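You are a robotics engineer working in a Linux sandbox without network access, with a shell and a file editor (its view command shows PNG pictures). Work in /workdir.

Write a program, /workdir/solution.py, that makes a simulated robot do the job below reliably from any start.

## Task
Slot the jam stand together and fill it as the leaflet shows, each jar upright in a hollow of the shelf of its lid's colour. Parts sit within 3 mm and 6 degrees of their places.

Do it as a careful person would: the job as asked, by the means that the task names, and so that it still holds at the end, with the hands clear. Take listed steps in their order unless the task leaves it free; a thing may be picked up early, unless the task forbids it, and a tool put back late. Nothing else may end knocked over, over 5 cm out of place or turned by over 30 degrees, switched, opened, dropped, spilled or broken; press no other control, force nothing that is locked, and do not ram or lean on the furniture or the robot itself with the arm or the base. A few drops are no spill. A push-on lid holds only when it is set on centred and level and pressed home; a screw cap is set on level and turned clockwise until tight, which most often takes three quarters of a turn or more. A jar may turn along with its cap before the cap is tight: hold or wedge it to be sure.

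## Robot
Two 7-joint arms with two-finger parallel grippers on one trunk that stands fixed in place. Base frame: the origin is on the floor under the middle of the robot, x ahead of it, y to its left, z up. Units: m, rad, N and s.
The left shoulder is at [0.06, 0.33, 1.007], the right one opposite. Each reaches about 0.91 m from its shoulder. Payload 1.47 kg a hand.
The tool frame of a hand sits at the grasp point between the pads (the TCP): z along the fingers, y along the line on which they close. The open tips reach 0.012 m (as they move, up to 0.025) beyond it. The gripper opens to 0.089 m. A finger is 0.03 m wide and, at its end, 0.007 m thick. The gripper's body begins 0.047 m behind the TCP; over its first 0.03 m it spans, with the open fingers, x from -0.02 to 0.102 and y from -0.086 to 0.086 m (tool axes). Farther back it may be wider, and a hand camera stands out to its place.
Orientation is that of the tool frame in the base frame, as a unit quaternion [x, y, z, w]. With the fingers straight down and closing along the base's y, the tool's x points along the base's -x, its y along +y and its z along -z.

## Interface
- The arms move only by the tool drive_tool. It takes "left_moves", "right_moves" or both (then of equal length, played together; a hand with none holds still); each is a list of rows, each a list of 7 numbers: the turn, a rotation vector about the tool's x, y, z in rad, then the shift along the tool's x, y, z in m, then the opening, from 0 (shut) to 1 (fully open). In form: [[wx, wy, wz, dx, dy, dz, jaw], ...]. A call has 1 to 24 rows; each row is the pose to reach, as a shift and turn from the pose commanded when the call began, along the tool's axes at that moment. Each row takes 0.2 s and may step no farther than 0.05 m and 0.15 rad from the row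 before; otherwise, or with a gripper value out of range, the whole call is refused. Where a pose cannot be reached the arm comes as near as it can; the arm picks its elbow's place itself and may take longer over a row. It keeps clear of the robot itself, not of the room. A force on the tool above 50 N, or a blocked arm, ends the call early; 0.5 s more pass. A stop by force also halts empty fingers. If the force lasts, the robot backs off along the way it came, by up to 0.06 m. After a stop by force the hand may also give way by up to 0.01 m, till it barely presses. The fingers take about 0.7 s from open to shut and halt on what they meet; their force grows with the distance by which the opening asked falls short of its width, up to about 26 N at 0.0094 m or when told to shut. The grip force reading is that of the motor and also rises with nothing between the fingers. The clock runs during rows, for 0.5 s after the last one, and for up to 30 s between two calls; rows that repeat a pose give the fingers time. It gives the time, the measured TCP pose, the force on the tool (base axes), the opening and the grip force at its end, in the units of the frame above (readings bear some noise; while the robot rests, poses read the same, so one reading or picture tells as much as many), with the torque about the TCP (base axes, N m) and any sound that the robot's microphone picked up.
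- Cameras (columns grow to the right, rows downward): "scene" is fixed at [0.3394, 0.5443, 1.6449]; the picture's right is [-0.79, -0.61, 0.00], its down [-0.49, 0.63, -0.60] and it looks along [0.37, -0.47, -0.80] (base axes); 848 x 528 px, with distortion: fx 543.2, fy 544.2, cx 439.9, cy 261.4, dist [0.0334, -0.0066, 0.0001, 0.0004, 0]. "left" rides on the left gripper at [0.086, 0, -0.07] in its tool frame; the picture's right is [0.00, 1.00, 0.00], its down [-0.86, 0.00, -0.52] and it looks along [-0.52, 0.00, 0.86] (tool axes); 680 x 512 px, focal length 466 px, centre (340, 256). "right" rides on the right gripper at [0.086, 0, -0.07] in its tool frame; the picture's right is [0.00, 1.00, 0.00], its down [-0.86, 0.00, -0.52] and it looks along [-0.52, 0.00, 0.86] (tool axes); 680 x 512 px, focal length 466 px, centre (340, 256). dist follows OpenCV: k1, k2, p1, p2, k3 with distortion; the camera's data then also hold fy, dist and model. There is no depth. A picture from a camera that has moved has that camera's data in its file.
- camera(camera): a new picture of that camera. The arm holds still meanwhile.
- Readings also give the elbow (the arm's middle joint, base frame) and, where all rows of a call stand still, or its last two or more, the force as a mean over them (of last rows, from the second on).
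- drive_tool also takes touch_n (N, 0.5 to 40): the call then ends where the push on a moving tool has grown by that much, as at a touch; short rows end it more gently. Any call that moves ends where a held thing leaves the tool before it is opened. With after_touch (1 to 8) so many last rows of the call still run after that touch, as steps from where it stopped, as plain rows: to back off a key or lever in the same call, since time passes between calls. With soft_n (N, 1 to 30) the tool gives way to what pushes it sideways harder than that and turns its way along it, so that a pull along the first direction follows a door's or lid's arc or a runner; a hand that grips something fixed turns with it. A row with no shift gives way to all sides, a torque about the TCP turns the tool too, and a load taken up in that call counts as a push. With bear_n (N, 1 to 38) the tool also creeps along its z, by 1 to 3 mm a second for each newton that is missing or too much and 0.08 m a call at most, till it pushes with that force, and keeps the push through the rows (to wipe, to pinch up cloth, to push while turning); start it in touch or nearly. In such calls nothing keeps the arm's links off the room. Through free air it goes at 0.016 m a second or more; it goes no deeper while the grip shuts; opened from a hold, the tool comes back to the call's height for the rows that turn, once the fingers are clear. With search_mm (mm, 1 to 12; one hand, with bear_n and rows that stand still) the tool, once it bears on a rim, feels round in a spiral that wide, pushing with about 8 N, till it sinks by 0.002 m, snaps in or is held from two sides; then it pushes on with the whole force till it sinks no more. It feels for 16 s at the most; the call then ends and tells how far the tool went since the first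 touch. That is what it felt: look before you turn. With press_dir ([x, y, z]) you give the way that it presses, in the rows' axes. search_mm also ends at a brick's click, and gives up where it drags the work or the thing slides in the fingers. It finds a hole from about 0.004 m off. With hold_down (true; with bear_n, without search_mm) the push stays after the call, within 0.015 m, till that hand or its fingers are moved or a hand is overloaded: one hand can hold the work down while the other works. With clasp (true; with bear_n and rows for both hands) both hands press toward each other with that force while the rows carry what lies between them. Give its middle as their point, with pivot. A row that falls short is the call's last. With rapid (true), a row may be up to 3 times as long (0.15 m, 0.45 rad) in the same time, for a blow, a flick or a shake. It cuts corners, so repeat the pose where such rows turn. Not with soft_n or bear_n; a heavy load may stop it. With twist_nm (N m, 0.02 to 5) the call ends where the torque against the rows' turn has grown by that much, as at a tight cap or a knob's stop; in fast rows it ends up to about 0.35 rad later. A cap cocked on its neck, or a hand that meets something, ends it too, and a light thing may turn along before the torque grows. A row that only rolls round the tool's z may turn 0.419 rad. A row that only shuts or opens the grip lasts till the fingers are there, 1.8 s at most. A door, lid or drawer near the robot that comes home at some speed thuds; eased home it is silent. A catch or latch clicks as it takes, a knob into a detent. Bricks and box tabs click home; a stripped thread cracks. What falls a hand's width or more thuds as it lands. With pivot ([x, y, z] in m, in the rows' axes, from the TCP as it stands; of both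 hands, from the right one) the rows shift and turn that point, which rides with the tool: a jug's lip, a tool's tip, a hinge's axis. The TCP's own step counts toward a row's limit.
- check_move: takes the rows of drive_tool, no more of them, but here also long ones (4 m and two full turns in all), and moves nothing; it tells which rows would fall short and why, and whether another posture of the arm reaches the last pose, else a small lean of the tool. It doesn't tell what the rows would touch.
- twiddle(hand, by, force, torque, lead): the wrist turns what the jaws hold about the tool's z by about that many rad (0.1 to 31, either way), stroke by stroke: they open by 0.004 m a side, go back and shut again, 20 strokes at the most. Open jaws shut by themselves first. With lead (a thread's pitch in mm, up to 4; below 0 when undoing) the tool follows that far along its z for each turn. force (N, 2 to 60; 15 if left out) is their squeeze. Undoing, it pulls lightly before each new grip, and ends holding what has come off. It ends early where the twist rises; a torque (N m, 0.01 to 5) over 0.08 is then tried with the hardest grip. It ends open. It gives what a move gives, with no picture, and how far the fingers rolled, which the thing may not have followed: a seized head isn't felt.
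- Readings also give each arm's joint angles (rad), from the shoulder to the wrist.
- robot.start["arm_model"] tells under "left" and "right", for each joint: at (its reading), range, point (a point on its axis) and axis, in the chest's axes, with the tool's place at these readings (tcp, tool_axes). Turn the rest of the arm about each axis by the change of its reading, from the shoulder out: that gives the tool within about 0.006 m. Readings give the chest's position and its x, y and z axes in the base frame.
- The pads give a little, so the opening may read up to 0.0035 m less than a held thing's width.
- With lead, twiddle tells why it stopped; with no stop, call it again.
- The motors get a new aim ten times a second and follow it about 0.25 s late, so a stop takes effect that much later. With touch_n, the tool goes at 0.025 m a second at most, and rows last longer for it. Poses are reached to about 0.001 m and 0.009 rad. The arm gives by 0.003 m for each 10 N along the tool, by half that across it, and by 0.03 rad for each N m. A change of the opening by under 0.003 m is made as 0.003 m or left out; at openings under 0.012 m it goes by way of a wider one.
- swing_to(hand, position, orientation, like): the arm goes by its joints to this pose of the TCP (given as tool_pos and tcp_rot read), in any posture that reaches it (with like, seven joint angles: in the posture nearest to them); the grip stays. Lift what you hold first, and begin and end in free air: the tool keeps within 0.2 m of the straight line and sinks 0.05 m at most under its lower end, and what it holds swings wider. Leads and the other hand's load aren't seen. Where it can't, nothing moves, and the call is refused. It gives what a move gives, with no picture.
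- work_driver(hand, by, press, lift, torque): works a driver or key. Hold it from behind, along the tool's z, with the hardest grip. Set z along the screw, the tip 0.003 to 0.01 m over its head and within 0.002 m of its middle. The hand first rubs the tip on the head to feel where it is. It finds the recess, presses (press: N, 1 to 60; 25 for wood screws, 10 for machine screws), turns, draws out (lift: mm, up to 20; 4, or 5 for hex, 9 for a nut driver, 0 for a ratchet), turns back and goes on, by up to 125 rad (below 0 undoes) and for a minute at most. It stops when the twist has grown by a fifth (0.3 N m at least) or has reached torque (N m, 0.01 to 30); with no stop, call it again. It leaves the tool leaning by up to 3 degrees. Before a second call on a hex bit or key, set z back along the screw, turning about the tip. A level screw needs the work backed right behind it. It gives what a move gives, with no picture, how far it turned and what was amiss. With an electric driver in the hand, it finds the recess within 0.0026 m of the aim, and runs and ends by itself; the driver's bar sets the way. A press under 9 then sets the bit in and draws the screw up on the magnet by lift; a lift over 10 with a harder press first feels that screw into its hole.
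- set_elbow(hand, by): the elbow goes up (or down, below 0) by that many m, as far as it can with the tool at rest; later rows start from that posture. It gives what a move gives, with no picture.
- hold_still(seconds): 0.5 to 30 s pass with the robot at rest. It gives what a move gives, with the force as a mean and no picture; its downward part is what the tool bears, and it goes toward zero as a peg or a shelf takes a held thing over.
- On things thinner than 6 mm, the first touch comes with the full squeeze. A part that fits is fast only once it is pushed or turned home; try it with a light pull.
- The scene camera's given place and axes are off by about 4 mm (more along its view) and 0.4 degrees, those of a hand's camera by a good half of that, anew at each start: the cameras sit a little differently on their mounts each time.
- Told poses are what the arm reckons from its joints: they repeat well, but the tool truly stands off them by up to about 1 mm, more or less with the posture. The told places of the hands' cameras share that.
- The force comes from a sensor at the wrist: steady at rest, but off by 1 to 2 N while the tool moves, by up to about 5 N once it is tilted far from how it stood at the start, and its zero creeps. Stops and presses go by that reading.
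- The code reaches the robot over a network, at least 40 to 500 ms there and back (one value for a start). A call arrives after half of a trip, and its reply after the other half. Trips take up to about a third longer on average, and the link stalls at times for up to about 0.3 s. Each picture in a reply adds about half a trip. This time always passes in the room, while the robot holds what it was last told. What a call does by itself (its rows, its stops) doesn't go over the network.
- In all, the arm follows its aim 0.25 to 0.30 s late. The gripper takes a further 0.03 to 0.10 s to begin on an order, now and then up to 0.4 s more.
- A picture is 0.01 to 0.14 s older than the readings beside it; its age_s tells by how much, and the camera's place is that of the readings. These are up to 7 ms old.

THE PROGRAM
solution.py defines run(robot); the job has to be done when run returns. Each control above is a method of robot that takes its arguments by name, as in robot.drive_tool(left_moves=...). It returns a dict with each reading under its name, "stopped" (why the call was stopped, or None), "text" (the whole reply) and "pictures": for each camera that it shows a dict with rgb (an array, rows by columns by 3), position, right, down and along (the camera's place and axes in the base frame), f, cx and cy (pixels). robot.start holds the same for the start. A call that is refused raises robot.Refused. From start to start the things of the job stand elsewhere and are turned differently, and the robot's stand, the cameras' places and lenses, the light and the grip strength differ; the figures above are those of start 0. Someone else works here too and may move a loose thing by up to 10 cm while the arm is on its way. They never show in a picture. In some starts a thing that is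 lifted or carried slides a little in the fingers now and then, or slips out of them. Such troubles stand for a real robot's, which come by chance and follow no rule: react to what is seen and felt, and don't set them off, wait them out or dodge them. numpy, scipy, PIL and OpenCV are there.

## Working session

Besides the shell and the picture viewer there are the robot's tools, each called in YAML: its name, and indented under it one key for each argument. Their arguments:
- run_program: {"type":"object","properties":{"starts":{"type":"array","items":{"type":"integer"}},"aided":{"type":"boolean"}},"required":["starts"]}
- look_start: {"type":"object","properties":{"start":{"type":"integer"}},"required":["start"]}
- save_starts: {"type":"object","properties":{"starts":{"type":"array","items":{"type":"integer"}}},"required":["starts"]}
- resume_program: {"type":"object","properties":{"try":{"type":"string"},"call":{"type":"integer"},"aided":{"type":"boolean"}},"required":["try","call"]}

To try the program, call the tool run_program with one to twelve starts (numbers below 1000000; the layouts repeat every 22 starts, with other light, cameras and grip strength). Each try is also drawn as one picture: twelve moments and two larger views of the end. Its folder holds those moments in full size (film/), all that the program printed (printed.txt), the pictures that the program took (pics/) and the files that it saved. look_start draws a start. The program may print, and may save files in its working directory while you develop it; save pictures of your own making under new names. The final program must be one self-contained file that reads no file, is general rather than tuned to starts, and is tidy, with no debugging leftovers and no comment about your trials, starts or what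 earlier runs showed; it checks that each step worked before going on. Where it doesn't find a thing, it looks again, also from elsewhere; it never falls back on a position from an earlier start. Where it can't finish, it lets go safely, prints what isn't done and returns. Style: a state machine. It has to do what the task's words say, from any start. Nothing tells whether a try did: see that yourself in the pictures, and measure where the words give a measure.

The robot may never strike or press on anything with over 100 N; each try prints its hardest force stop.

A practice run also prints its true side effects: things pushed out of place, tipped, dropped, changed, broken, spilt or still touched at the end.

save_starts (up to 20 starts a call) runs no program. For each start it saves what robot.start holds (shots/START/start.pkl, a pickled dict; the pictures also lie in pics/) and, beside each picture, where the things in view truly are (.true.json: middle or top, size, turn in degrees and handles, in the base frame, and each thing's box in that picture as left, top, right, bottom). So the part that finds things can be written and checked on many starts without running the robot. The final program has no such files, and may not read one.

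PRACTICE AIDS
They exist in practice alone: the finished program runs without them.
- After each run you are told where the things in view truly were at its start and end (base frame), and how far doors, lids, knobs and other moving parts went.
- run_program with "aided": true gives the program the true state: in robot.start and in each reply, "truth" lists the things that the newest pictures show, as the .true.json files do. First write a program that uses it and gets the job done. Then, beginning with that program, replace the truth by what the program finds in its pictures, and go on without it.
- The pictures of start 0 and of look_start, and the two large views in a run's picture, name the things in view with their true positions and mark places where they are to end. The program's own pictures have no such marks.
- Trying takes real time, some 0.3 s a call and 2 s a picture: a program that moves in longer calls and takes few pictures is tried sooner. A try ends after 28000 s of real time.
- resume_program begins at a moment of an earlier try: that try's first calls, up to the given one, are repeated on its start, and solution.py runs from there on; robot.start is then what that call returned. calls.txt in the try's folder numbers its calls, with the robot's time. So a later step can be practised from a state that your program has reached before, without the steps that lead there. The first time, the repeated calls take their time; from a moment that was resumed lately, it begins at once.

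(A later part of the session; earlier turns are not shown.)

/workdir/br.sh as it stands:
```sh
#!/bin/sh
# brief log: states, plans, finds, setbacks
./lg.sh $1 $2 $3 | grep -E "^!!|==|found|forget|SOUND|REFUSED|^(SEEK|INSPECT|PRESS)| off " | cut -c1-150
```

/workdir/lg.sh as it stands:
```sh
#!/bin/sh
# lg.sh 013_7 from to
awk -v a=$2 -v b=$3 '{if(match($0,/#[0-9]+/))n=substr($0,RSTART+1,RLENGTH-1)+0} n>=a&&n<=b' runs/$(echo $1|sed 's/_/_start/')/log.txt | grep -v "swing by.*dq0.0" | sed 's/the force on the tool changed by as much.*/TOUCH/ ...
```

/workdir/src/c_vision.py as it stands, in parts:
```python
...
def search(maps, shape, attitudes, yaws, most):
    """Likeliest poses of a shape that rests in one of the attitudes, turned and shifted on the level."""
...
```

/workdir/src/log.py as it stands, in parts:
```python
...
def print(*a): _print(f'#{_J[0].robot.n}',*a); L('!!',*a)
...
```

run_program:
  starts: [154,166,175,47,88,96,30,132]
  aided: true

```text
start 154: the program ran to its end; ended at 558 s after 267 calls; force stops 0; side effects: none; picture: runs/049_start154/film.png
truly, at the start (base frame, m): slate foot middle [0.741, -0.071, 0.76], turned -13.0 degrees; stepped side middle [0.715, 0.163, 0.815], turned -99.0 degrees; stepped side middle [0.709, 0.119, 0.815], turned -99.0 degrees; red jar shelf middle [0.741, 0.329, 0.768], turned -9.0 degrees; red jam jar middle [0.632, -0.265, 0.776], turned -94.0 degrees; red jam jar middle [0.678, -0.384, 0.776], turned -134.0 degrees; red jam jar middle [0.736, -0.33, 0.776], turned -174.0 degrees; orange jar shelf middle [0.754, 0.416, 0.768], turned -9.0 degrees; orange jam jar middle [0.628, -0.323, 0.776], turned -54.0 degrees; orange jam jar middle [0.686, -0.268, 0.776], turned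 -94.0 degrees; orange jam jar middle [0.732, -0.388, 0.776], turned -134.0 degrees; purple jar shelf middle [0.727, 0.242, 0.768], turned -9.0 degrees; purple jam jar middle [0.625, -0.381, 0.776], turned -14.0 degrees; purple jam jar middle [0.682, -0.326, 0.776], turned -54.0 degrees; purple jam jar middle [0.746, -0.265, 0.776], turned -77.0 degrees; copper hopper middle [0.182, -0.793, 0.773], turned 133.0 degrees
truly, at the end (base frame, m): slate foot middle [0.741, -0.071, 0.76], turned -13.0 degrees; stepped side middle [0.834, -0.093, 0.817], turned -13.0 degrees; stepped side middle [0.647, -0.05, 0.817], turned -13.0 degrees; red jar shelf middle [0.727, -0.131, 0.812], turned -13.0 degrees; red jam jar middle [0.632, -0.265, 0.776], turned -94.0 degrees; red jam jar middle [0.678, -0.384, 0.776], turned -134.0 degrees; red jam jar middle [0.736, -0.33, 0.776], turned -174.0 degrees; orange jar shelf middle [0.741, -0.071, 0.839], turned -13.0 degrees; orange jam jar middle [0.628, -0.323, 0.776], turned -54.0 degrees; orange jam jar middle [0.686, -0.268, 0.776], turned -94.0 degrees; orange jam jar middle [0.732, -0.388, 0.776], turned -134.0 degrees; purple jar shelf middle [0.754, -0.012, 0.867], turned -13.0 degrees; purple jam jar middle [0.625, -0.381, 0.776], turned -14.0 degrees; purple jam jar middle [0.682, -0.326, 0.776], turned -54.0 degrees; purple jam jar middle [0.746, -0.265, 0.776], turned -77.0 degrees
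#186 CARRY: the part left the fingers
#266 Not done: still to be put in: purple jar, purple jar, purple jar, orange jar, orange jar, orange jar, red jar, red jar, red jar
#267 t 557.5 MB 505

start 166: the program ran to its end; ended at 482 s after 268 calls; force stops 0; side effects: none; picture: runs/049_start166/film.png
truly, at the start (base frame, m): slate foot middle [0.609, -0.032, 0.76], turned 8.0 degrees; stepped side middle [0.578, 0.172, 0.815], turned -87.0 degrees; stepped side middle [0.58, 0.127, 0.815], turned -87.0 degrees; red jar shelf middle [0.568, 0.34, 0.768], turned 3.0 degrees; red jam jar middle [0.543, -0.23, 0.776], turned -94.0 degrees; red jam jar middle [0.589, -0.35, 0.776], turned -134.0 degrees; red jam jar middle [0.647, -0.296, 0.776], turned -174.0 degrees; orange jar shelf middle [0.563, 0.427, 0.768], turned 3.0 degrees; orange jam jar middle [0.539, -0.288, 0.776], turned -54.0 degrees; orange jam jar middle [0.597, -0.234, 0.776], turned -94.0 degrees; orange jam jar middle [0.642, -0.354, 0.776], turned -134.0 degrees; purple jar shelf middle [0.573, 0.252, 0.768], turned 3.0 degrees; purple jam jar middle [0.535, -0.346, 0.776], turned -14.0 degrees; purple jam jar middle [0.593, -0.292, 0.776], turned -54.0 degrees; purple jam jar middle [0.651, -0.238, 0.776], turned -94.0 degrees; ribbed parts board middle [0.571, 0.29, 0.759], turned -87.0 degrees
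truly, at the end (base frame, m): slate foot middle [0.609, -0.032, 0.76], turned 8.0 degrees; stepped side middle [0.704, -0.019, 0.816], turned 8.0 degrees; stepped side middle [0.514, -0.045, 0.816], turned 8.0 degrees; red jar shelf middle [0.618, -0.092, 0.811], turned -172.0 degrees; red jam jar middle [0.543, -0.23, 0.776], turned -94.0 degrees; orange jar shelf middle [0.609, -0.032, 0.839], turned 8.0 degrees; purple jar shelf middle [0.601, 0.029, 0.867], turned 8.0 degrees; purple jam jar middle [0.535, -0.346, 0.776], turned -14.0 degrees
#49 CARRY: the side has slid in the fingers
#93 CARRY: the side has slid in the fingers
#244 press [('1.2', 'red shelf', -3)]
#267 Not done: still to be put in: purple jar, purple jar, purple jar, orange jar, orange jar, orange jar, red jar, red jar, red jar
#268 t 481.7 MB 505

start 175: the program ran to its end; ended at 418 s after 225 calls; force stops 0; side effects: none; picture: runs/049_start175/film.png
truly, at the start (base frame, m): slate foot middle [0.631, -0.149, 0.76], turned -95.0 degrees; stepped side middle [0.705, 0.056, 0.815], turned -90.0 degrees; stepped side middle [0.704, 0.011, 0.815], turned -90.0 degrees; red jar shelf middle [0.706, 0.224, 0.768], turned 0.0 degrees; red jam jar middle [0.575, -0.326, 0.776], turned -98.0 degrees; red jam jar middle [0.613, -0.448, 0.776], turned -138.0 degrees; red jam jar middle [0.674, -0.398, 0.776], turned -178.0 degrees; orange jar shelf middle [0.707, 0.312, 0.768], turned 0.0 degrees; orange jam jar middle [0.567, -0.383, 0.776], turned -58.0 degrees; orange jam jar middle [0.628, -0.333, 0.776], turned -98.0 degrees; orange jam jar middle [0.666, -0.455, 0.776], turned -138.0 degrees; purple jar shelf middle [0.706, 0.136, 0.768], turned 0.0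 degrees; purple jam jar middle [0.559, -0.44, 0.776], turned -18.0 degrees; purple jam jar middle [0.62, -0.39, 0.776], turned -58.0 degrees; purple jam jar middle [0.682, -0.34, 0.776], turned -98.0 degrees; rimmed jar board middle [0.62, -0.39, 0.756], turned -98.0 degrees
truly, at the end (base frame, m): slate foot middle [0.631, -0.149, 0.76], turned -95.0 degrees; stepped side middle [0.623, -0.244, 0.817], turned -95.0 degrees; stepped side middle [0.639, -0.053, 0.817], turned -95.0 degrees; red jar shelf middle [0.57, -0.143, 0.813], turned 85.0 degrees; red jam jar middle [0.575, -0.326, 0.776], turned -98.0 degrees; red jam jar middle [0.613, -0.448, 0.776], turned -138.0 degrees; red jam jar middle [0.674, -0.398, 0.776], turned -178.0 degrees; orange jar shelf middle [0.631, -0.148, 0.839], turned -94.0 degrees; orange jam jar middle [0.567, -0.383, 0.776], turned -58.0 degrees; orange jam jar middle [0.628, -0.333, 0.776], turned -98.0 degrees; orange jam jar middle [0.666, -0.455, 0.776], turned -138.0 degrees; purple jar shelf middle [0.692, -0.153, 0.868], turned 85.0 degrees; purple jam jar middle [0.559, -0.44, 0.776], turned -18.0 degrees; purple jam jar middle [0.62, -0.39, 0.776], turned -58.0 degrees; purple jam jar middle [0.682, -0.34, 0.776], turned -98.0 degrees
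#33 missing [('jar', 'orange')]
#224 Not done: still to be put in: purple jar, purple jar, purple jar, orange jar, orange jar, orange jar, red jar, red jar, red jar
#225 t 417.5 MB 507

start 47: the program ran to its end; ended at 393 s after 215 calls; force stops 0; side effects: none; picture: runs/049_start47/film.png
truly, at the start (base frame, m): slate foot middle [0.621, -0.042, 0.76], turned -82.0 degrees; stepped side middle [0.562, 0.169, 0.815], turned -82.0 degrees; stepped side middle [0.568, 0.125, 0.815], turned -82.0 degrees; red jar shelf middle [0.539, 0.336, 0.768], turned 8.0 degrees; red jam jar middle [0.606, -0.229, 0.776], turned -90.0 degrees; red jam jar middle [0.661, -0.344, 0.776], turned -130.0 degrees; red jam jar middle [0.715, -0.286, 0.776], turned -170.0 degrees; orange jar shelf middle [0.527, 0.423, 0.768], turned 8.0 degrees; orange jam jar middle [0.607, -0.287, 0.776], turned -50.0 degrees; orange jam jar middle [0.66, -0.228, 0.776], turned -90.0 degrees; orange jam jar middle [0.721, -0.351, 0.776], turned 76.0 degrees; purple jar shelf middle [0.551, 0.249, 0.768], turned 8.0 degrees; purple jam jar middle [0.607, -0.345, 0.776], turned -10.0 degrees; purple jam jar middle [0.661, -0.286, 0.776], turned -50.0 degrees; purple jam jar middle [0.714, -0.228, 0.776], turned -90.0 degrees; rimmed jar board middle [0.661, -0.286, 0.756], turned -89.0 degrees
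truly, at the end (base frame, m): slate foot middle [0.621, -0.042, 0.76], turned -82.0 degrees; stepped side middle [0.607, 0.053, 0.817], turned -82.0 degrees; stepped side middle [0.635, -0.137, 0.816], turned -82.0 degrees; red jar shelf middle [0.56, -0.051, 0.812], turned -82.0 degrees; red jam jar middle [0.606, -0.229, 0.776], turned -90.0 degrees; red jam jar middle [0.661, -0.344, 0.776], turned -130.0 degrees; red jam jar middle [0.715, -0.286, 0.776], turned -170.0 degrees; orange jar shelf middle [0.621, -0.042, 0.84], turned -82.0 degrees; orange jam jar middle [0.607, -0.287, 0.776], turned -50.0 degrees; orange jam jar middle [0.66, -0.228, 0.776], turned -90.0 degrees; orange jam jar middle [0.721, -0.351, 0.776], turned 76.0 degrees; purple jar shelf middle [0.681, -0.032, 0.867], turned -82.0 degrees; purple jam jar middle [0.607, -0.345, 0.776], turned -10.0 degrees; purple jam jar middle [0.661, -0.286, 0.776], turned -50.0 degrees; purple jam jar middle [0.714, -0.228, 0.776], turned -90.0 degrees
#214 Not done: still to be put in: purple jar, purple jar, purple jar, orange jar, orange jar, orange jar, red jar, red jar, red jar
#215 t 392.1 MB 508

start 88: the program ran to its end; ended at 537 s after 327 calls; force stops 0; side effects: none; picture: runs/049_start88/film.png
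truly, at the start (base frame, m): slate foot middle [0.741, -0.071, 0.76], turned -13.0 degrees; stepped side middle [0.715, 0.163, 0.815], turned -99.0 degrees; stepped side middle [0.709, 0.119, 0.815], turned -99.0 degrees; red jar shelf middle [0.741, 0.329, 0.768], turned -9.0 degrees; red jam jar middle [0.632, -0.265, 0.776], turned -94.0 degrees; red jam jar middle [0.678, -0.384, 0.776], turned -134.0 degrees; red jam jar middle [0.736, -0.33, 0.776], turned -174.0 degrees; orange jar shelf middle [0.754, 0.416, 0.768], turned -9.0 degrees; orange jam jar middle [0.628, -0.323, 0.776], turned -54.0 degrees; orange jam jar middle [0.686, -0.268, 0.776], turned -94.0 degrees; orange jam jar middle [0.732, -0.388, 0.776], turned -134.0 degrees; purple jar shelf middle [0.727, 0.242, 0.768], turned -9.0 degrees; purple jam jar middle [0.625, -0.381, 0.776], turned -14.0 degrees; purple jam jar middle [0.682, -0.326, 0.776], turned -54.0 degrees; purple jam jar middle [0.746, -0.265, 0.776], turned -77.0 degrees; rimmed jar board middle [0.682, -0.326, 0.756], turned -94.0 degrees
truly, at the end (base frame, m): slate foot middle [0.741, -0.071, 0.76], turned -13.0 degrees; stepped side middle [0.647, -0.05, 0.816], turned -13.0 degrees; stepped side middle [0.834, -0.093, 0.817], turned -13.0 degrees; red jar shelf middle [0.727, -0.131, 0.811], turned -13.0 degrees; red jam jar middle [0.632, -0.265, 0.776], turned -94.0 degrees; red jam jar middle [0.678, -0.384, 0.776], turned -134.0 degrees; red jam jar middle [0.736, -0.33, 0.776], turned -174.0 degrees; orange jar shelf middle [0.74, -0.071, 0.839], turned -13.0 degrees; orange jam jar middle [0.628, -0.323, 0.776], turned -54.0 degrees; orange jam jar middle [0.686, -0.268, 0.776], turned -94.0 degrees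; orange jam jar middle [0.732, -0.388, 0.776], turned -134.0 degrees; purple jar shelf middle [0.754, -0.012, 0.867], turned -13.0 degrees; purple jam jar middle [0.625, -0.381, 0.776], turned -14.0 degrees; purple jam jar middle [0.682, -0.326, 0.776], turned -54.0 degrees; purple jam jar middle [0.746, -0.265, 0.776], turned -77.0 degrees
#106 SEAT: the side has slid in the fingers
#140 press [('1.5', 'side', -1)]
#156 press [('1.2', 'side', -3)]
#256 press [('2.2', 'purple shelf', 1)]
#326 Not done: still to be put in: purple jar, purple jar, purple jar, orange jar, orange jar, orange jar, red jar, red jar, red jar
#327 t 536.9 MB 505

start 96: the program ran to its end; ended at 534 s after 269 calls; force stops 0; side effects: none; picture: runs/049_start96/film.png
truly, at the start (base frame, m): slate foot middle [0.647, -0.046, 0.76], turned 18.0 degrees; stepped side middle [0.614, 0.173, 0.815], turned -86.0 degrees; stepped side middle [0.617, 0.128, 0.815], turned -86.0 degrees; red jar shelf middle [0.602, 0.341, 0.768], turned 4.0 degrees; red jam jar middle [0.594, -0.24, 0.776], turned -82.0 degrees; red jam jar middle [0.664, -0.347, 0.776], turned -122.0 degrees; red jam jar middle [0.709, -0.282, 0.776], turned -162.0 degrees; orange jar shelf middle [0.596, 0.429, 0.768], turned 4.0 degrees; orange jam jar middle [0.602, -0.297, 0.776], turned -42.0 degrees; orange jam jar middle [0.647, -0.232, 0.776], turned -82.0 degrees; orange jam jar middle [0.717, -0.339, 0.776], turned -122.0 degrees; purple jar shelf middle [0.608, 0.253, 0.768], turned 4.0 degrees; purple jam jar middle [0.61, -0.355, 0.776], turned -2.0 degrees; purple jam jar middle [0.655, -0.29, 0.776], turned -42.0 degrees; purple jam jar middle [0.701, -0.225, 0.776], turned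 -82.0 degrees; ribbed parts board middle [0.606, 0.291, 0.759], turned -86.0 degrees
truly, at the end (base frame, m): slate foot middle [0.647, -0.046, 0.76], turned 18.0 degrees; stepped side middle [0.738, -0.017, 0.816], turned 17.0 degrees; stepped side middle [0.555, -0.075, 0.816], turned 18.0 degrees; red jar shelf middle [0.665, -0.104, 0.811], turned 18.0 degrees; red jam jar middle [0.594, -0.24, 0.776], turned -82.0 degrees; red jam jar middle [0.664, -0.347, 0.776], turned -122.0 degrees; red jam jar middle [0.709, -0.282, 0.776], turned -162.0 degrees; orange jar shelf middle [0.647, -0.046, 0.839], turned 18.0 degrees; orange jam jar middle [0.602, -0.297, 0.776], turned -42.0 degrees; orange jam jar middle [0.647, -0.232, 0.776], turned -82.0 degrees; orange jam jar middle [0.717, -0.339, 0.776], turned -122.0 degrees; purple jar shelf middle [0.628, 0.012, 0.867], turned 17.0 degrees; purple jam jar middle [0.61, -0.355, 0.776], turned -2.0 degrees; purple jam jar middle [0.655, -0.29, 0.776], turned -42.0 degrees; purple jam jar middle [0.701, -0.225, 0.776], turned -82.0 degrees
#98 press [('3.0', 'side', -1)]
#245 press [('1.5', 'red shelf', -3)]
#268 Not done: still to be put in: purple jar, purple jar, purple jar, orange jar, orange jar, orange jar, red jar, red jar, red jar
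#269 t 533.9 MB 507

start 30: the program ran to its end; ended at 467 s after 250 calls; force stops 0; side effects: none; picture: runs/049_start30/film.png
truly, at the start (base frame, m): slate foot middle [0.647, -0.046, 0.76], turned 18.0 degrees; stepped side middle [0.614, 0.173, 0.815], turned -86.0 degrees; stepped side middle [0.617, 0.128, 0.815], turned -86.0 degrees; red jar shelf middle [0.602, 0.341, 0.768], turned 4.0 degrees; red jam jar middle [0.594, -0.24, 0.776], turned -82.0 degrees; red jam jar middle [0.664, -0.347, 0.776], turned -122.0 degrees; red jam jar middle [0.709, -0.282, 0.776], turned -162.0 degrees; orange jar shelf middle [0.596, 0.429, 0.768], turned 4.0 degrees; orange jam jar middle [0.602, -0.297, 0.776], turned -42.0 degrees; orange jam jar middle [0.647, -0.232, 0.776], turned -82.0 degrees; orange jam jar middle [0.717, -0.339, 0.776], turned -122.0 degrees; purple jar shelf middle [0.608, 0.253, 0.768], turned 4.0 degrees; purple jam jar middle [0.61, -0.355, 0.776], turned -2.0 degrees; purple jam jar middle [0.655, -0.29, 0.776], turned -42.0 degrees; purple jam jar middle [0.701, -0.225, 0.776], turned -82.0 degrees; rimmed jar board middle [0.655, -0.29, 0.756], turned -82.0 degrees
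truly, at the end (base frame, m): slate foot middle [0.647, -0.046, 0.76], turned 18.0 degrees; stepped side middle [0.738, -0.017, 0.816], turned 17.0 degrees; stepped side middle [0.555, -0.075, 0.817], turned 18.0 degrees; red jar shelf middle [0.665, -0.104, 0.812], turned 18.0 degrees; red jam jar middle [0.594, -0.24, 0.776], turned -82.0 degrees; red jam jar middle [0.664, -0.347, 0.776], turned -122.0 degrees; red jam jar middle [0.709, -0.282, 0.776], turned -162.0 degrees; orange jar shelf middle [0.647, -0.046, 0.839], turned 18.0 degrees; orange jam jar middle [0.602, -0.297, 0.776], turned -42.0 degrees; orange jam jar middle [0.647, -0.232, 0.776], turned -82.0 degrees; orange jam jar middle [0.717, -0.339, 0.776], turned -122.0 degrees; purple jar shelf middle [0.628, 0.012, 0.867], turned 17.0 degrees; purple jam jar middle [0.61, -0.355, 0.776], turned -2.0 degrees; purple jam jar middle [0.655, -0.29, 0.776], turned -42.0 degrees; purple jam jar middle [0.701, -0.225, 0.776], turned -82.0 degrees
#71 press [('2.9', 'side', 1)]
#249 Not done: still to be put in: purple jar, purple jar, purple jar, orange jar, orange jar, orange jar, red jar, red jar, red jar
#250 t 466.9 MB 504

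start 132: the program ran to its end; ended at 574 s after 265 calls; force stops 0; side effects: none; picture: runs/049_start132/film.png
truly, at the start (base frame, m): slate foot middle [0.741, -0.071, 0.76], turned -13.0 degrees; stepped side middle [0.715, 0.163, 0.815], turned -99.0 degrees; stepped side middle [0.709, 0.119, 0.815], turned -99.0 degrees; red jar shelf middle [0.741, 0.329, 0.768], turned -9.0 degrees; red jam jar middle [0.632, -0.265, 0.776], turned -94.0 degrees; red jam jar middle [0.678, -0.384, 0.776], turned -134.0 degrees; red jam jar middle [0.736, -0.33, 0.776], turned -174.0 degrees; orange jar shelf middle [0.754, 0.416, 0.768], turned -9.0 degrees; orange jam jar middle [0.628, -0.323, 0.776], turned -54.0 degrees; orange jam jar middle [0.686, -0.268, 0.776], turned -94.0 degrees; orange jam jar middle [0.732, -0.388, 0.776], turned -134.0 degrees; purple jar shelf middle [0.727, 0.242, 0.768], turned -9.0 degrees; purple jam jar middle [0.625, -0.381, 0.776], turned -14.0 degrees; purple jam jar middle [0.682, -0.326, 0.776], turned -54.0 degrees; purple jam jar middle [0.746, -0.265, 0.776], turned -77.0 degrees; rimmed jar board middle [0.682, -0.326, 0.756], turned -94.0 degrees
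truly, at the end (base frame, m): slate foot middle [0.741, -0.071, 0.76], turned -13.0 degrees; stepped side middle [0.647, -0.05, 0.817], turned -13.0 degrees; stepped side middle [0.834, -0.093, 0.817], turned -13.0 degrees; red jar shelf middle [0.727, -0.131, 0.812], turned -13.0 degrees; red jam jar middle [0.632, -0.265, 0.776], turned -94.0 degrees; red jam jar middle [0.678, -0.384, 0.776], turned -134.0 degrees; red jam jar middle [0.736, -0.33, 0.776], turned -174.0 degrees; orange jar shelf middle [0.741, -0.071, 0.839], turned -13.0 degrees; orange jam jar middle [0.628, -0.323, 0.776], turned -54.0 degrees; orange jam jar middle [0.686, -0.268, 0.776], turned -94.0 degrees; orange jam jar middle [0.732, -0.388, 0.776], turned -134.0 degrees; purple jar shelf middle [0.754, -0.012, 0.867], turned -13.0 degrees; purple jam jar middle [0.625, -0.381, 0.776], turned -14.0 degrees; purple jam jar middle [0.682, -0.326, 0.776], turned -54.0 degrees; purple jam jar middle [0.746, -0.265, 0.776], turned -77.0 degrees
#71 CHECK: the stand is not where it was
#233 press [('1.3', 'purple shelf', -3)]
#245 PRESS: the arm fell short
#264 Not done: still to be put in: purple jar, purple jar, purple jar, orange jar, orange jar, orange jar, red jar, red jar, red jar
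#265 t 573.1 MB 507
```

```bash
cd /workdir && cat > probes.py <<'P'
import glob,re,sys,collections
st=collections.defaultdict(collections.Counter); ex=[]
for f in sorted(sum((glob.glob(f'runs/{a}*/log.txt') for a in sys.argv[1:]),[])):
    L=open(f).read().split('\n'); cur=None; n=None
    for l in L:
        if l.startswith('  =='): cur=l
        if re.match(r'[A-Z_]+ #',l):
            if n is not None and cur:
                kind='side' if 'side' in cur else 'shelf' if 'shelf' in cur else 'jar'
                st[kind+(' relay' if 'RELAY' in cur else '')][(n,l[:3])]+=1
                if n>1: ex.append((f[5:-8],at,n,l[:3],cur[5:75]))
            n=0 if l.startswith('SEAT') else None; at=l
        elif ' pic ' in l and n is not None: n+=1
for k,v in st.items(): print(k,sorted(v.items()))
for e in ex: print(e)
P
python3 probes.py 049; grep -h mounts runs/049*/log.txt; ./lg.sh 049_96 62 100 | cut -c1-130 | grep -v "swing" | head -75
```

```text
side [((1, 'REC'), 1), ((1, 'REL'), 15), ((4, 'REL'), 1)]
shelf [((1, 'REL'), 23), ((2, 'REL'), 1)]
shelf relay [((1, 'REL'), 1)]
('049_start88', 'SEAT #56 t116', 4, 'REL', 'side right cost 3.7 lean 60 at[-0.0 -74.3 32.5] w9 from[710.0 118.7 76')
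('049_start96', 'SEAT #131 t274', 2, 'REL', 'purple shelf left cost 0.4 lean 0 at[0.0 0.0 12.6] w58 from[608.5 253.')
  mounts ['[0.5 1.4 -0.7 -0.4 -0.9 4.1]', '[-1.9 2.0 -1.4 1.8 0.9 -1.6]']
  mounts ['[-1.3 -0.6 -0.7 -1.4 -3.5 -3.8]', '[-2.7 -5.7 -0.8 0.5 -3.1 0.8]']
  mounts ['[-1.6 1.2 -2.8 -1.1 -0.0 3.0]', '[-8.7 7.4 -1.6 -1.6 -1.1 6.1]']
  mounts ['[1.9 1.1 -1.7 0.6 1.8 1.4]', '[1.3 1.3 -1.6 -1.2 -2.6 0.3]']
  mounts ['[0.6 1.3 -0.7 1.9 1.1 3.0]', '[-5.1 -1.8 0.7 -0.1 -1.0 -0.6]']
  mounts ['[0.6 -1.1 1.2 -2.0 -1.3 -0.7]', '[0.4 -1.6 -5.9 3.9 -1.3 0.4]']
  mounts ['[-0.1 2.5 -1.6 -1.0 0.2 -1.6]', '[-2.8 2.0 0.3 0.7 -1.2 -0.4]']
  mounts ['[-0.7 8.3 -2.1 -4.1 -0.0 6.2]', '[-0.2 1.2 -0.4 0.3 -2.4 -3.3]']
  #62 t137 l n5  at[329.8 580.4 1150.3] err[-0.2 0.4 0.3] F[-0.5 -0.2 0.0] w30.4  
  #64 t144 r n14  at[619.3 128.1 925.6] err[-0.4 0.6 0.3] F[0.1 0.3 0.6] w19.6  [0.8 0.8 -0.1 1.1 -0.1 1.1 0.7]
  #66 pic 16 right
     fit side n150 s0.88 d[0.3 -0.6 2.7 0.8 0.8 -0.3]
  #67 t148 r n7  at[620.4 127.0 875.2] err[-0.1 -0.1 0.2] F[-0.2 0.0 0.4] w19.6  
  #68 pic 17 right
     fit side n145 s0.90 d[0.2 -0.2 -0.2 -0.3 -0.4 -0.2]
GRASP #68 t148
  #69 t152 r n2 T3 at[620.0 127.1 814.2] err[-0.1 -0.5 -0.6] F[0.0 0.6 0.2] w19.6  
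  #70 t153 r n2  at[620.0 127.5 814.7] err[-0.1 -0.1 -0.1] F[-0.8 -0.1 0.7] w8.8  
  #71 pic 18 right
     fit side n41 s0.88 d[-0.0 0.0 0.4 -0.3 -0.2 -0.2]
  #72 t155 r n1  at[619.9 127.3 834.7] err[-0.2 -0.3 -0.1] F[0.0 -0.2 -0.6] w8.8  
CARRY #72 t155
  #74 t163 r n31  at[514.5 -71.9 877.9] err[0.1 -0.3 -0.2] F[0.0 0.0 -0.7] w8.8  [0.1 0.3 0.4 2.0 0.2 0.8 -1.6]
  #76 pic 19 right
     fit side n41 s0.82 d[-0.7 0.3 -0.8 0.0 0.2 -0.2]
     fit stand n121 s0.89 d[0.3 -0.0 1.3 -1.4 0.4 -1.2]
SEAT #76 t164
  #77 t167 r n8  at[553.0 -72.4 841.7] home[0.1 -0.4 24.4] F[-0.3 0.2 -0.1] w8.8  
  #78 t168 r n1 T3 at[552.3 -72.2 833.3] home[-0.6 -0.2 16.0] F[0.1 0.1 -0.5] w8.8  
  #79 pic 20 right
     fit side n41 s0.77 d[0.3 0.1 -0.0 -0.1 0.0 0.1]
     fit side n41 s0.79 d[0.6 1.1 -0.2 -0.2 0.1 0.1]
     fit side n39 s0.85 d[19.7 -5.8 -1.1 0.4 2.0 -0.2]
     fit side n39 s0.85 d[19.7 -5.3 -0.8 0.3 2.0 2.8]
     fit side n39 s0.85 d[19.8 -5.2 -0.8 0.3 2.0 5.8]
     fit side n37 s0.35 d[57.4 6.8 5.2 -0.4 9.1 6.1]
     fit side n42 s0.52 d[208.6 21.8 17.4 -1.1 19.2 0.4]
     fit side n48 s0.38 d[-43.8 19.6 -8.9 -0.7 -3.1 -0.8]
     fit side n48 s0.38 d[-43.9 19.8 -8.9 -0.7 -3.1 4.2]
     fit side n49 s0.28 d[38.5 17.5 2.9 -0.8 1.5 1.0]
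  #80 t171 r n1  at[552.6 -72.1 832.1] home[-0.5 -0.1 15.0] F[0.4 0.1 -0.6] w8.8  
  #81 t172 r n2 T3 at[552.6 -72.1 826.4] home[-0.5 -0.1 9.3] F[0.3 -0.1 -1.7] w9.2  TOUCH
  #82 t174 r n2 T5 at[552.7 -71.8 820.8] home[-0.4 0.2 3.7] F[-0.7 0.1 -3.9] w8.8  TOUCH
  #83 t176 r n2 T8 at[553.6 -71.7 821.1] home[0.5 0.3 4.0] F[-3.5 -0.8 -0.2] w9.2  TOUCH
  #84 t178 r n2 T14 at[553.2 -71.7 816.9] home[0.1 0.3 -0.2] F[-2.9 -0.5 -0.3] w8.8  TOUCH
RELEASE #84 t178
  #85 t179 r n2  at[555.6 -71.2 815.9] home[2.5 0.8 -1.2] F[0.0 0.0 0.4] w20.4  
  #86 t181 r n1  at[554.8 -72.0 836.1] home[1.7 -0.0 19.0] F[0.1 -0.2 0.1] w20.4  
  #87 t182 r n4  at[554.7 -72.3 926.1] home[1.6 -0.3 109.0] F[0.3 0.3 -0.1] w20.4  
CHECK #87 t182
  #88 t184 r n5  at[554.8 -72.2 925.8] err[1.8 -0.2 -1.2] F[0.1 0.2 0.1] w20.4  
  #90 pic 21 right
     fit stand n159 s0.83 d[0.3 0.4 -2.2 -0.4 -0.1 -1.6]
     fit side n162 s0.69 d[5.9 11.8 -1.7 0.5 0.6 0.3]
  off si[2.1 -0.2 1.0]
PLAN #90 t185
INSPECT #90 t185
  #91 t192 r n24  at[629.1 -190.5 1043.2] err[-0.4 -0.6 -0.0] F[0.9 0.6 0.1] w88.8  [-0.2 0.1 0.2 2.0 1.0 0.8 -0.9]
  #92 pic 22 right
  #93 t196 r n14  at[501.6 -97.7 1030.1] err[0.2 -0.2 0.2] F[0.7 0.9 -0.2] w88.8  [-0.4 -0.4 1.0 2.4 2.3 0.0 -1.9]
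  #94 pic 23 right
  #95 t198 r n3  at[501.6 -97.7 1099.5] err[0.2 -0.2 -0.5] F[0.6 0.9 -0.8] w88.8  
  #97 t204 r n7  at[552.8 52.7 1048.3] err[-0.2 -0.2 -0.3] F[-0.3 1.0 -0.3] w88.8  
  #98 pic 24 right
     fit stand n692 s0.85 d[0.7 1.4 -3.9 0.7 0.9 -1.3]
     fit stand n610 s0.88 d[1.6 1.7 -0.1 1.3 0.9 -1.8]
     fit stand n642 s0.80 d[-0.8 1.3 -0.8 1.6 -1.1 -1.8]
     fit jar n198 s0.85 d[-5.5 1.8 -0.0 0.6 -0.0 -1.5]
     fit jar n354 s0.93 d[5.0 -3.8 0.0 0.9 -0.2 -1.3]
     fit side n699 s0.85 d[-4.9 14.1 0.7 -0.6 -0.5 -0.5]
     fit side n792 s0.86 d[1.1 1.2 0.7 -0.0 0.0 -0.5]
     fit stand n783 s0.88 d[0.2 0.4 1.0 -0.1 -0.1 0.0]
     fit stand n676 s0.90 d[0.8 -0.2 -0.6 0.1 0.1 -0.1]
     fit stand n773 s0.85 d[-0.8 -0.1 -0.8 -0.0 -0.0 -0.0]
     fit jar n196 s0.90 d[-4.5 4.0 -0.0 -0.0 0.1 -0.2]
     fit jar n355 s0.93 d[-0.3 -2.5 0.0 -0.1 0.0 0.2]
     fit side n708 s0.85 d[-0.8 0.5 0.4 -0.0 -0.1 -0.1]
     fit side n792 s0.86 d[0.0 -0.3 -0.1 0.1 0.0 -0.1]
  off si[3.1 -0.1 -0.0] si[-0.9 -0.4 0.1]
PRESS #98 t204
!! press [('3.0', 'side', -1)]
  #99 t211 r n21  at[553.3 -11.8 972.5] err[0.0 -0.4 0.4] F[-0.5 -0.1 0.2] w0.0  [0.7 0.4 -0.1 1.5 0.1 1.3 -1.3]
```

```bash
cd /workdir && python3 - <<'P'
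import glob,re,numpy as np,collections
np.set_printoptions(precision=2,suppress=True)
for name,fs in (('old',['048_start154','048_start166','048_start175','027_start47','036_start88','036_start96','027_start30','042_start132']),('new',[f[5:] for f in glob.glob('runs/049*')])):
    st=collections.defaultdict(list)
    for f in fs:
        state=''; first=False; k=0
        for l in open(f'runs/{f}/log.txt'):
            if '== purple jar' in l: break
            if re.match(r'[A-Z_]+ #',l): state=l.split()[0]; k=0
            if ' pic ' in l: done=set(); k+=1
            m=re.search(r'fit (\w+) n(\d+) s([\d.]+) d\[(.*)\]',l)
            if m and m[1] not in done and int(m[2])>0 and state in('APPROACH','GRASP','CARRY','SEAT','CHECK') and (k<2 or state=='APPROACH'):
                done.add(m[1]); st[state,k,m[1]].append([float(m[3])]+[float(x) for x in m[4].split()])
    print(name)
    for k,v in sorted(st.items()):
        v=np.array(v); print('  ',k,len(v),'s %.2f'%np.median(v[:,0]),np.median(v[:,1:],0),np.percentile(abs(v[:,1:]),85,axis=0))
P
./lg.sh 049_132 225 262 | cut -c1-150 | grep -v "  fit"; ./br.sh 049_175 190 230
```

```text
old
   ('APPROACH', 1, 'shelf') 30 s 0.98 [0.   0.25 0.1  0.2  0.3  0.15] [0.2  0.96 2.26 0.56 0.93 0.4 ]
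   ('APPROACH', 1, 'side') 19 s 0.84 [-0.1 -0.4  1.  -0.1  0.1  0.2] [0.5  0.63 2.99 0.73 0.94 0.33]
   ('APPROACH', 2, 'shelf') 30 s 0.96 [ 0.   -0.1   0.05 -0.1   0.1   0.1 ] [0.2  0.46 0.5  0.26 0.5  0.2 ]
   ('APPROACH', 2, 'side') 19 s 0.87 [ 0.   0.  -0.2 -0.1  0.   0. ] [0.2  0.2  0.59 0.3  0.4  0.1 ]
   ('CARRY', 1, 'foot') 10 s 0.96 [ 0.    0.2   0.25  0.3   1.25 -0.3 ] [0.1  0.3  4.32 1.5  4.43 0.66]
   ('CARRY', 1, 'shelf') 29 s 0.89 [-1.6  0.2  0.8  0.  -0.1  0. ] [7.44 9.2  7.5  0.64 0.3  1.48]
   ('CARRY', 1, 'side') 44 s 0.84 [ 0.    0.1  -0.1   0.05  0.    0.  ] [0.5  0.85 1.   0.25 0.2  0.1 ]
   ('CARRY', 1, 'stand') 41 s 0.89 [-0.1  0.  -0.6  0.2  0.   0.4] [0.7 0.5 4.6 2.1 1.3 0.9]
   ('CHECK', 1, 'foot') 6 s 0.95 [ 0.   -0.15  0.35  0.35  0.05 -0.25] [0.35 0.45 2.3  0.53 0.2  0.93]
   ('CHECK', 1, 'shelf') 24 s 0.95 [ 2.85 -0.35  0.45  0.   -0.1   0.4 ] [6.96 4.72 5.72 1.   0.6  1.06]
   ('CHECK', 1, 'side') 17 s 0.90 [ 1.7 -2.6 -0.3  0.1  0.2  0.5] [4.22 7.2  4.24 0.56 1.22 0.96]
   ('CHECK', 1, 'stand') 33 s 0.89 [-0.1 -0.1  0.6 -0.1  0.1  0.6] [1.3  0.82 3.42 0.82 0.5  1.  ]
   ('GRASP', 1, 'shelf') 30 s 0.93 [-0.1  -0.1   0.85 -0.1   0.5   0.15] [0.2  0.36 5.51 0.43 1.3  0.26]
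   ('GRASP', 1, 'side') 18 s 0.73 [ 0.    0.   -0.75 -0.3   0.15  0.05] [0.3  0.24 2.34 1.04 0.34 0.2 ]
   ('SEAT', 1, 'shelf') 26 s 0.93 [-0.4   0.35  0.05  0.    0.   -0.05] [4.88 2.45 1.1  0.3  0.2  0.4 ]
   ('SEAT', 1, 'side') 14 s 0.81 [ 0.1  -0.35  0.2  -0.1   0.   -0.05] [0.82 1.21 1.1  0.3  0.2  0.11]
new
   ('APPROACH', 1, 'shelf') 26 s 0.98 [ 0.    0.2  -0.05 -0.25 -0.1   0.15] [0.2  0.8  1.1  0.72 0.4  0.43]
   ('APPROACH', 1, 'side') 16 s 0.82 [-0.05 -0.3   1.7  -0.15 -0.1   0.  ] [0.6  0.6  4.03 1.23 1.3  0.3 ]
   ('APPROACH', 2, 'shelf') 26 s 0.96 [ 0.   -0.05  0.    0.    0.2   0.1 ] [0.1  0.43 0.4  0.2  0.33 0.3 ]
   ('APPROACH', 2, 'side') 16 s 0.86 [ 0.  -0.1 -0.3 -0.1  0.   0. ] [0.2  0.2  0.93 0.3  0.28 0.1 ]
   ('CARRY', 1, 'foot') 8 s 0.96 [ 0.    0.1  -1.05 -0.1   2.4  -0.15] [0.59 0.2  6.46 2.16 4.7  0.4 ]
   ('CARRY', 1, 'shelf') 25 s 0.91 [-2.8  0.6  1.5  0.   0.   0.1] [8.38 4.14 5.16 0.44 0.4  0.4 ]
   ('CARRY', 1, 'side') 40 s 0.85 [0.  0.1 0.  0.  0.  0. ] [0.7  0.31 0.8  0.2  0.2  0.1 ]
   ('CARRY', 1, 'stand') 33 s 0.91 [-0.1  0.   1.3  0.3  0.1  0.2] [0.5  0.6  4.72 1.52 1.24 1.04]
   ('CHECK', 1, 'foot') 7 s 0.95 [ 0.   0.   0.5  0.2  0.2 -0.2] [0.5  0.21 2.48 0.52 0.63 0.63]
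   ('CHECK', 1, 'shelf') 25 s 0.94 [ 2.4 -0.3  0.4 -0.2  0.   0.3] [6.2  3.62 5.44 0.92 0.5  0.7 ]
   ('CHECK', 1, 'side') 15 s 0.90 [ 1.2 -1.9  0.9  0.   0.4  0.4] [ 4.03 11.71  4.02  0.5   0.79  0.79]
   ('CHECK', 1, 'stand') 32 s 0.88 [-0.1   0.    0.4  -0.1  -0.1   0.25] [0.97 0.6  2.5  0.63 0.5  1.27]
   ('GRASP', 1, 'shelf') 26 s 0.92 [-0.1  -0.05  1.1  -0.05  0.05  0.1 ] [ 0.2   0.4  14.45  0.72  0.6   0.3 ]
   ('GRASP', 1, 'side') 16 s 0.80 [ 0.05  0.    0.95  0.   -0.05  0.  ] [0.18 0.18 1.77 0.38 0.38 0.18]
   ('SEAT', 1, 'shelf') 25 s 0.93 [-0.5  0.2  0.   0.1  0.   0.1] [3.34 2.96 2.4  0.3  0.3  0.5 ]
   ('SEAT', 1, 'side') 14 s 0.79 [ 0.25 -0.15  0.1  -0.1   0.    0.1 ] [0.61 1.3  0.71 0.4  0.3  0.2 ]
  #225 t465 r swing by[328.3 379.4 -49.9] dq1.1 off0.4 
  #226 t468 r n8  at[658.0 -201.2 1038.5] err[-0.1 0.0 0.0] F[0.3 -0.8 0.6] w88.8  
  #227 pic 51 right
  #228 t473 r n15  at[592.9 -58.6 1035.4] err[-0.6 -0.5 0.3] F[0.4 -0.4 0.3] w88.8  [2.0 0.5 -1.5 2.2 0.8 -0.0 -0.5]
  #229 pic 52 right
  #230 t475 r n3  at[593.5 -57.9 1099.6] err[0.0 0.2 -0.4] F[0.3 -0.4 0.3] w88.8  
  #231 t478 r swing by[95.2 92.5 -0.1] dq1.4 off0.2 
  #232 t480 r n7  at[688.4 35.1 1053.0] err[-0.1 0.2 -0.4] F[0.3 -0.1 0.3] w88.8  
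  #233 pic 53 right
  off si[1.3 -0.2 -0.0] si[0.2 -0.0 -0.0] sh[0.8 0.1 0.6] sh[0.5 -0.2 -0.1] sh[0.2 -0.1 0.5]
PRESS #233 t480
!! press [('1.3', 'purple shelf', -3)]
  #234 t484 r n2  at[688.1 35.4 1099.9] err[-0.4 0.5 -0.1] F[0.3 -0.3 0.1] w88.8  
  #235 t487 r swing by[-358.0 -615.0 50.7] dq1.6 off0.0 
  #236 t489 r n5  at[330.1 -579.6 1150.5] err[0.1 0.4 0.5] F[0.4 -0.6 0.2] w88.8  
  #237 t491 l swing by[462.4 -598.3 -52.1] dq1.3 off0.3 
  #238 t494 l n10  at[806.9 -23.0 985.6] err[0.3 0.3 1.1] F[-0.2 -0.9 1.3] w0.0  [0.6 0.9 -0.2 1.0 -0.0 0.6 0.3]
  #240 pic 54 left
  #241 t498 l n7  at[807.5 -24.7 930.2] err[0.5 -0.3 0.2] F[-0.3 -1.0 1.3] w0.0  
  #242 t500 l n1 T3 at[807.2 -24.3 904.7] err[0.2 0.1 -0.3] F[-0.2 -0.8 1.3] w0.0  
  #243 t502 l n1 T3 at[807.6 -24.5 894.9] err[0.6 -0.1 4.9] F[0.0 -0.8 1.9] w0.0  TOUCH
  #244 t505 l n2 T20 at[803.3 -23.4 894.5] err[7.9 -4.6 34.9] F[-0.2 -0.4 2.1] w0.0  TOUCH
  #245 t506 l n1  at[803.0 -23.2 904.6] err[-4.0 1.2 -0.4] F[-0.4 -0.9 1.2] w0.0  
!! PRESS: the arm fell short
RECOVER #245 t506
  #246 t508 l n2  at[803.1 -23.2 904.6] err[0.1 0.0 0.0] F[-0.2 -0.9 0.9] w0.0  
  #247 t509 l n3  at[803.1 -22.8 984.6] err[0.1 0.4 0.0] F[-0.6 -0.6 1.1] w0.0  
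     forget red shelf [727.3 -131.3 817.5]
SEEK #247 t509
  #248 t511 l n4  at[803.4 -22.8 1099.1] err[0.4 0.4 -0.9] F[-0.2 -1.0 0.9] w0.0  
  #249 t513 l swing by[-473.8 602.9 50.7] dq1.3 off0.0 
  #250 t515 l n5  at[329.8 580.1 1149.8] err[-0.2 0.1 -0.2] F[0.1 -0.1 0.4] w0.0  
  #251 t517 r swing by[313.4 321.1 -50.6] dq1.2 off0.4 
  #252 t520 r n10  at[643.2 -258.2 988.7] err[-0.1 0.4 -0.1] F[0.3 -0.7 0.9] w88.8  [-0.7 0.1 0.7 2.2 1.4 0.5 -1.3]
  #253 pic 55 right
  #254 t525 r n15  at[578.9 -114.8 983.3] err[-0.0 0.5 -0.3] F[0.3 0.0 0.0] w88.8  [-0.3 0.3 1.1 2.3 1.2 -0.8 -1.3]
  #255 pic 56 right
  #256 t527 r n4  at[578.6 -115.3 1099.9] err[-0.3 0.0 -0.1] F[0.3 -0.3 0.2] w88.8  
  #257 t530 r swing by[112.9 99.7 0.6] dq2.2 off0.3 
  #258 t533 r n9  at[700.0 -10.2 1007.2] err[-0.6 0.3 0.2] F[0.2 -0.2 0.0] w88.8  [0.8 0.7 -0.4 1.1 -0.3 1.2 0.3]
  #259 pic 57 right
     found red shelf at[726.7 -130.2 816.6] z[-0.7 -3.4 99.9]
PLAN #259 t533
FINISH #259 t533
  #260 t564 r n2  at[700.0 -10.3 1007.2] err[-0.6 0.2 0.2] F[0.3 -0.4 0.1] w88.8  
  #261 t567 r n3  at[696.8 -12.8 1086.3] err[0.7 -0.1 -0.7] F[0.2 -0.3 0.0] w88.8  
  #262 t568 r n1  at[691.9 -15.3 1099.6] err[0.3 -0.4 -0.4] F[0.3 -0.3 0.3] w88.8  
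  off sh[-1.1 -0.1 1.2]
INSPECT #208 t387
  off si[-0.4 -0.1 -0.0] si[-1.4 -0.3 -0.0] sh[-1.0 -0.1 0.3] sh[-0.6 -0.3 -0.3] sh[-0.5 -0.1 0.7]
!! Not done: still to be put in: purple jar, purple jar, purple jar, orange jar, orange jar, orange jar, red jar, red jar, red jar
!! t 417.5 MB 507
```

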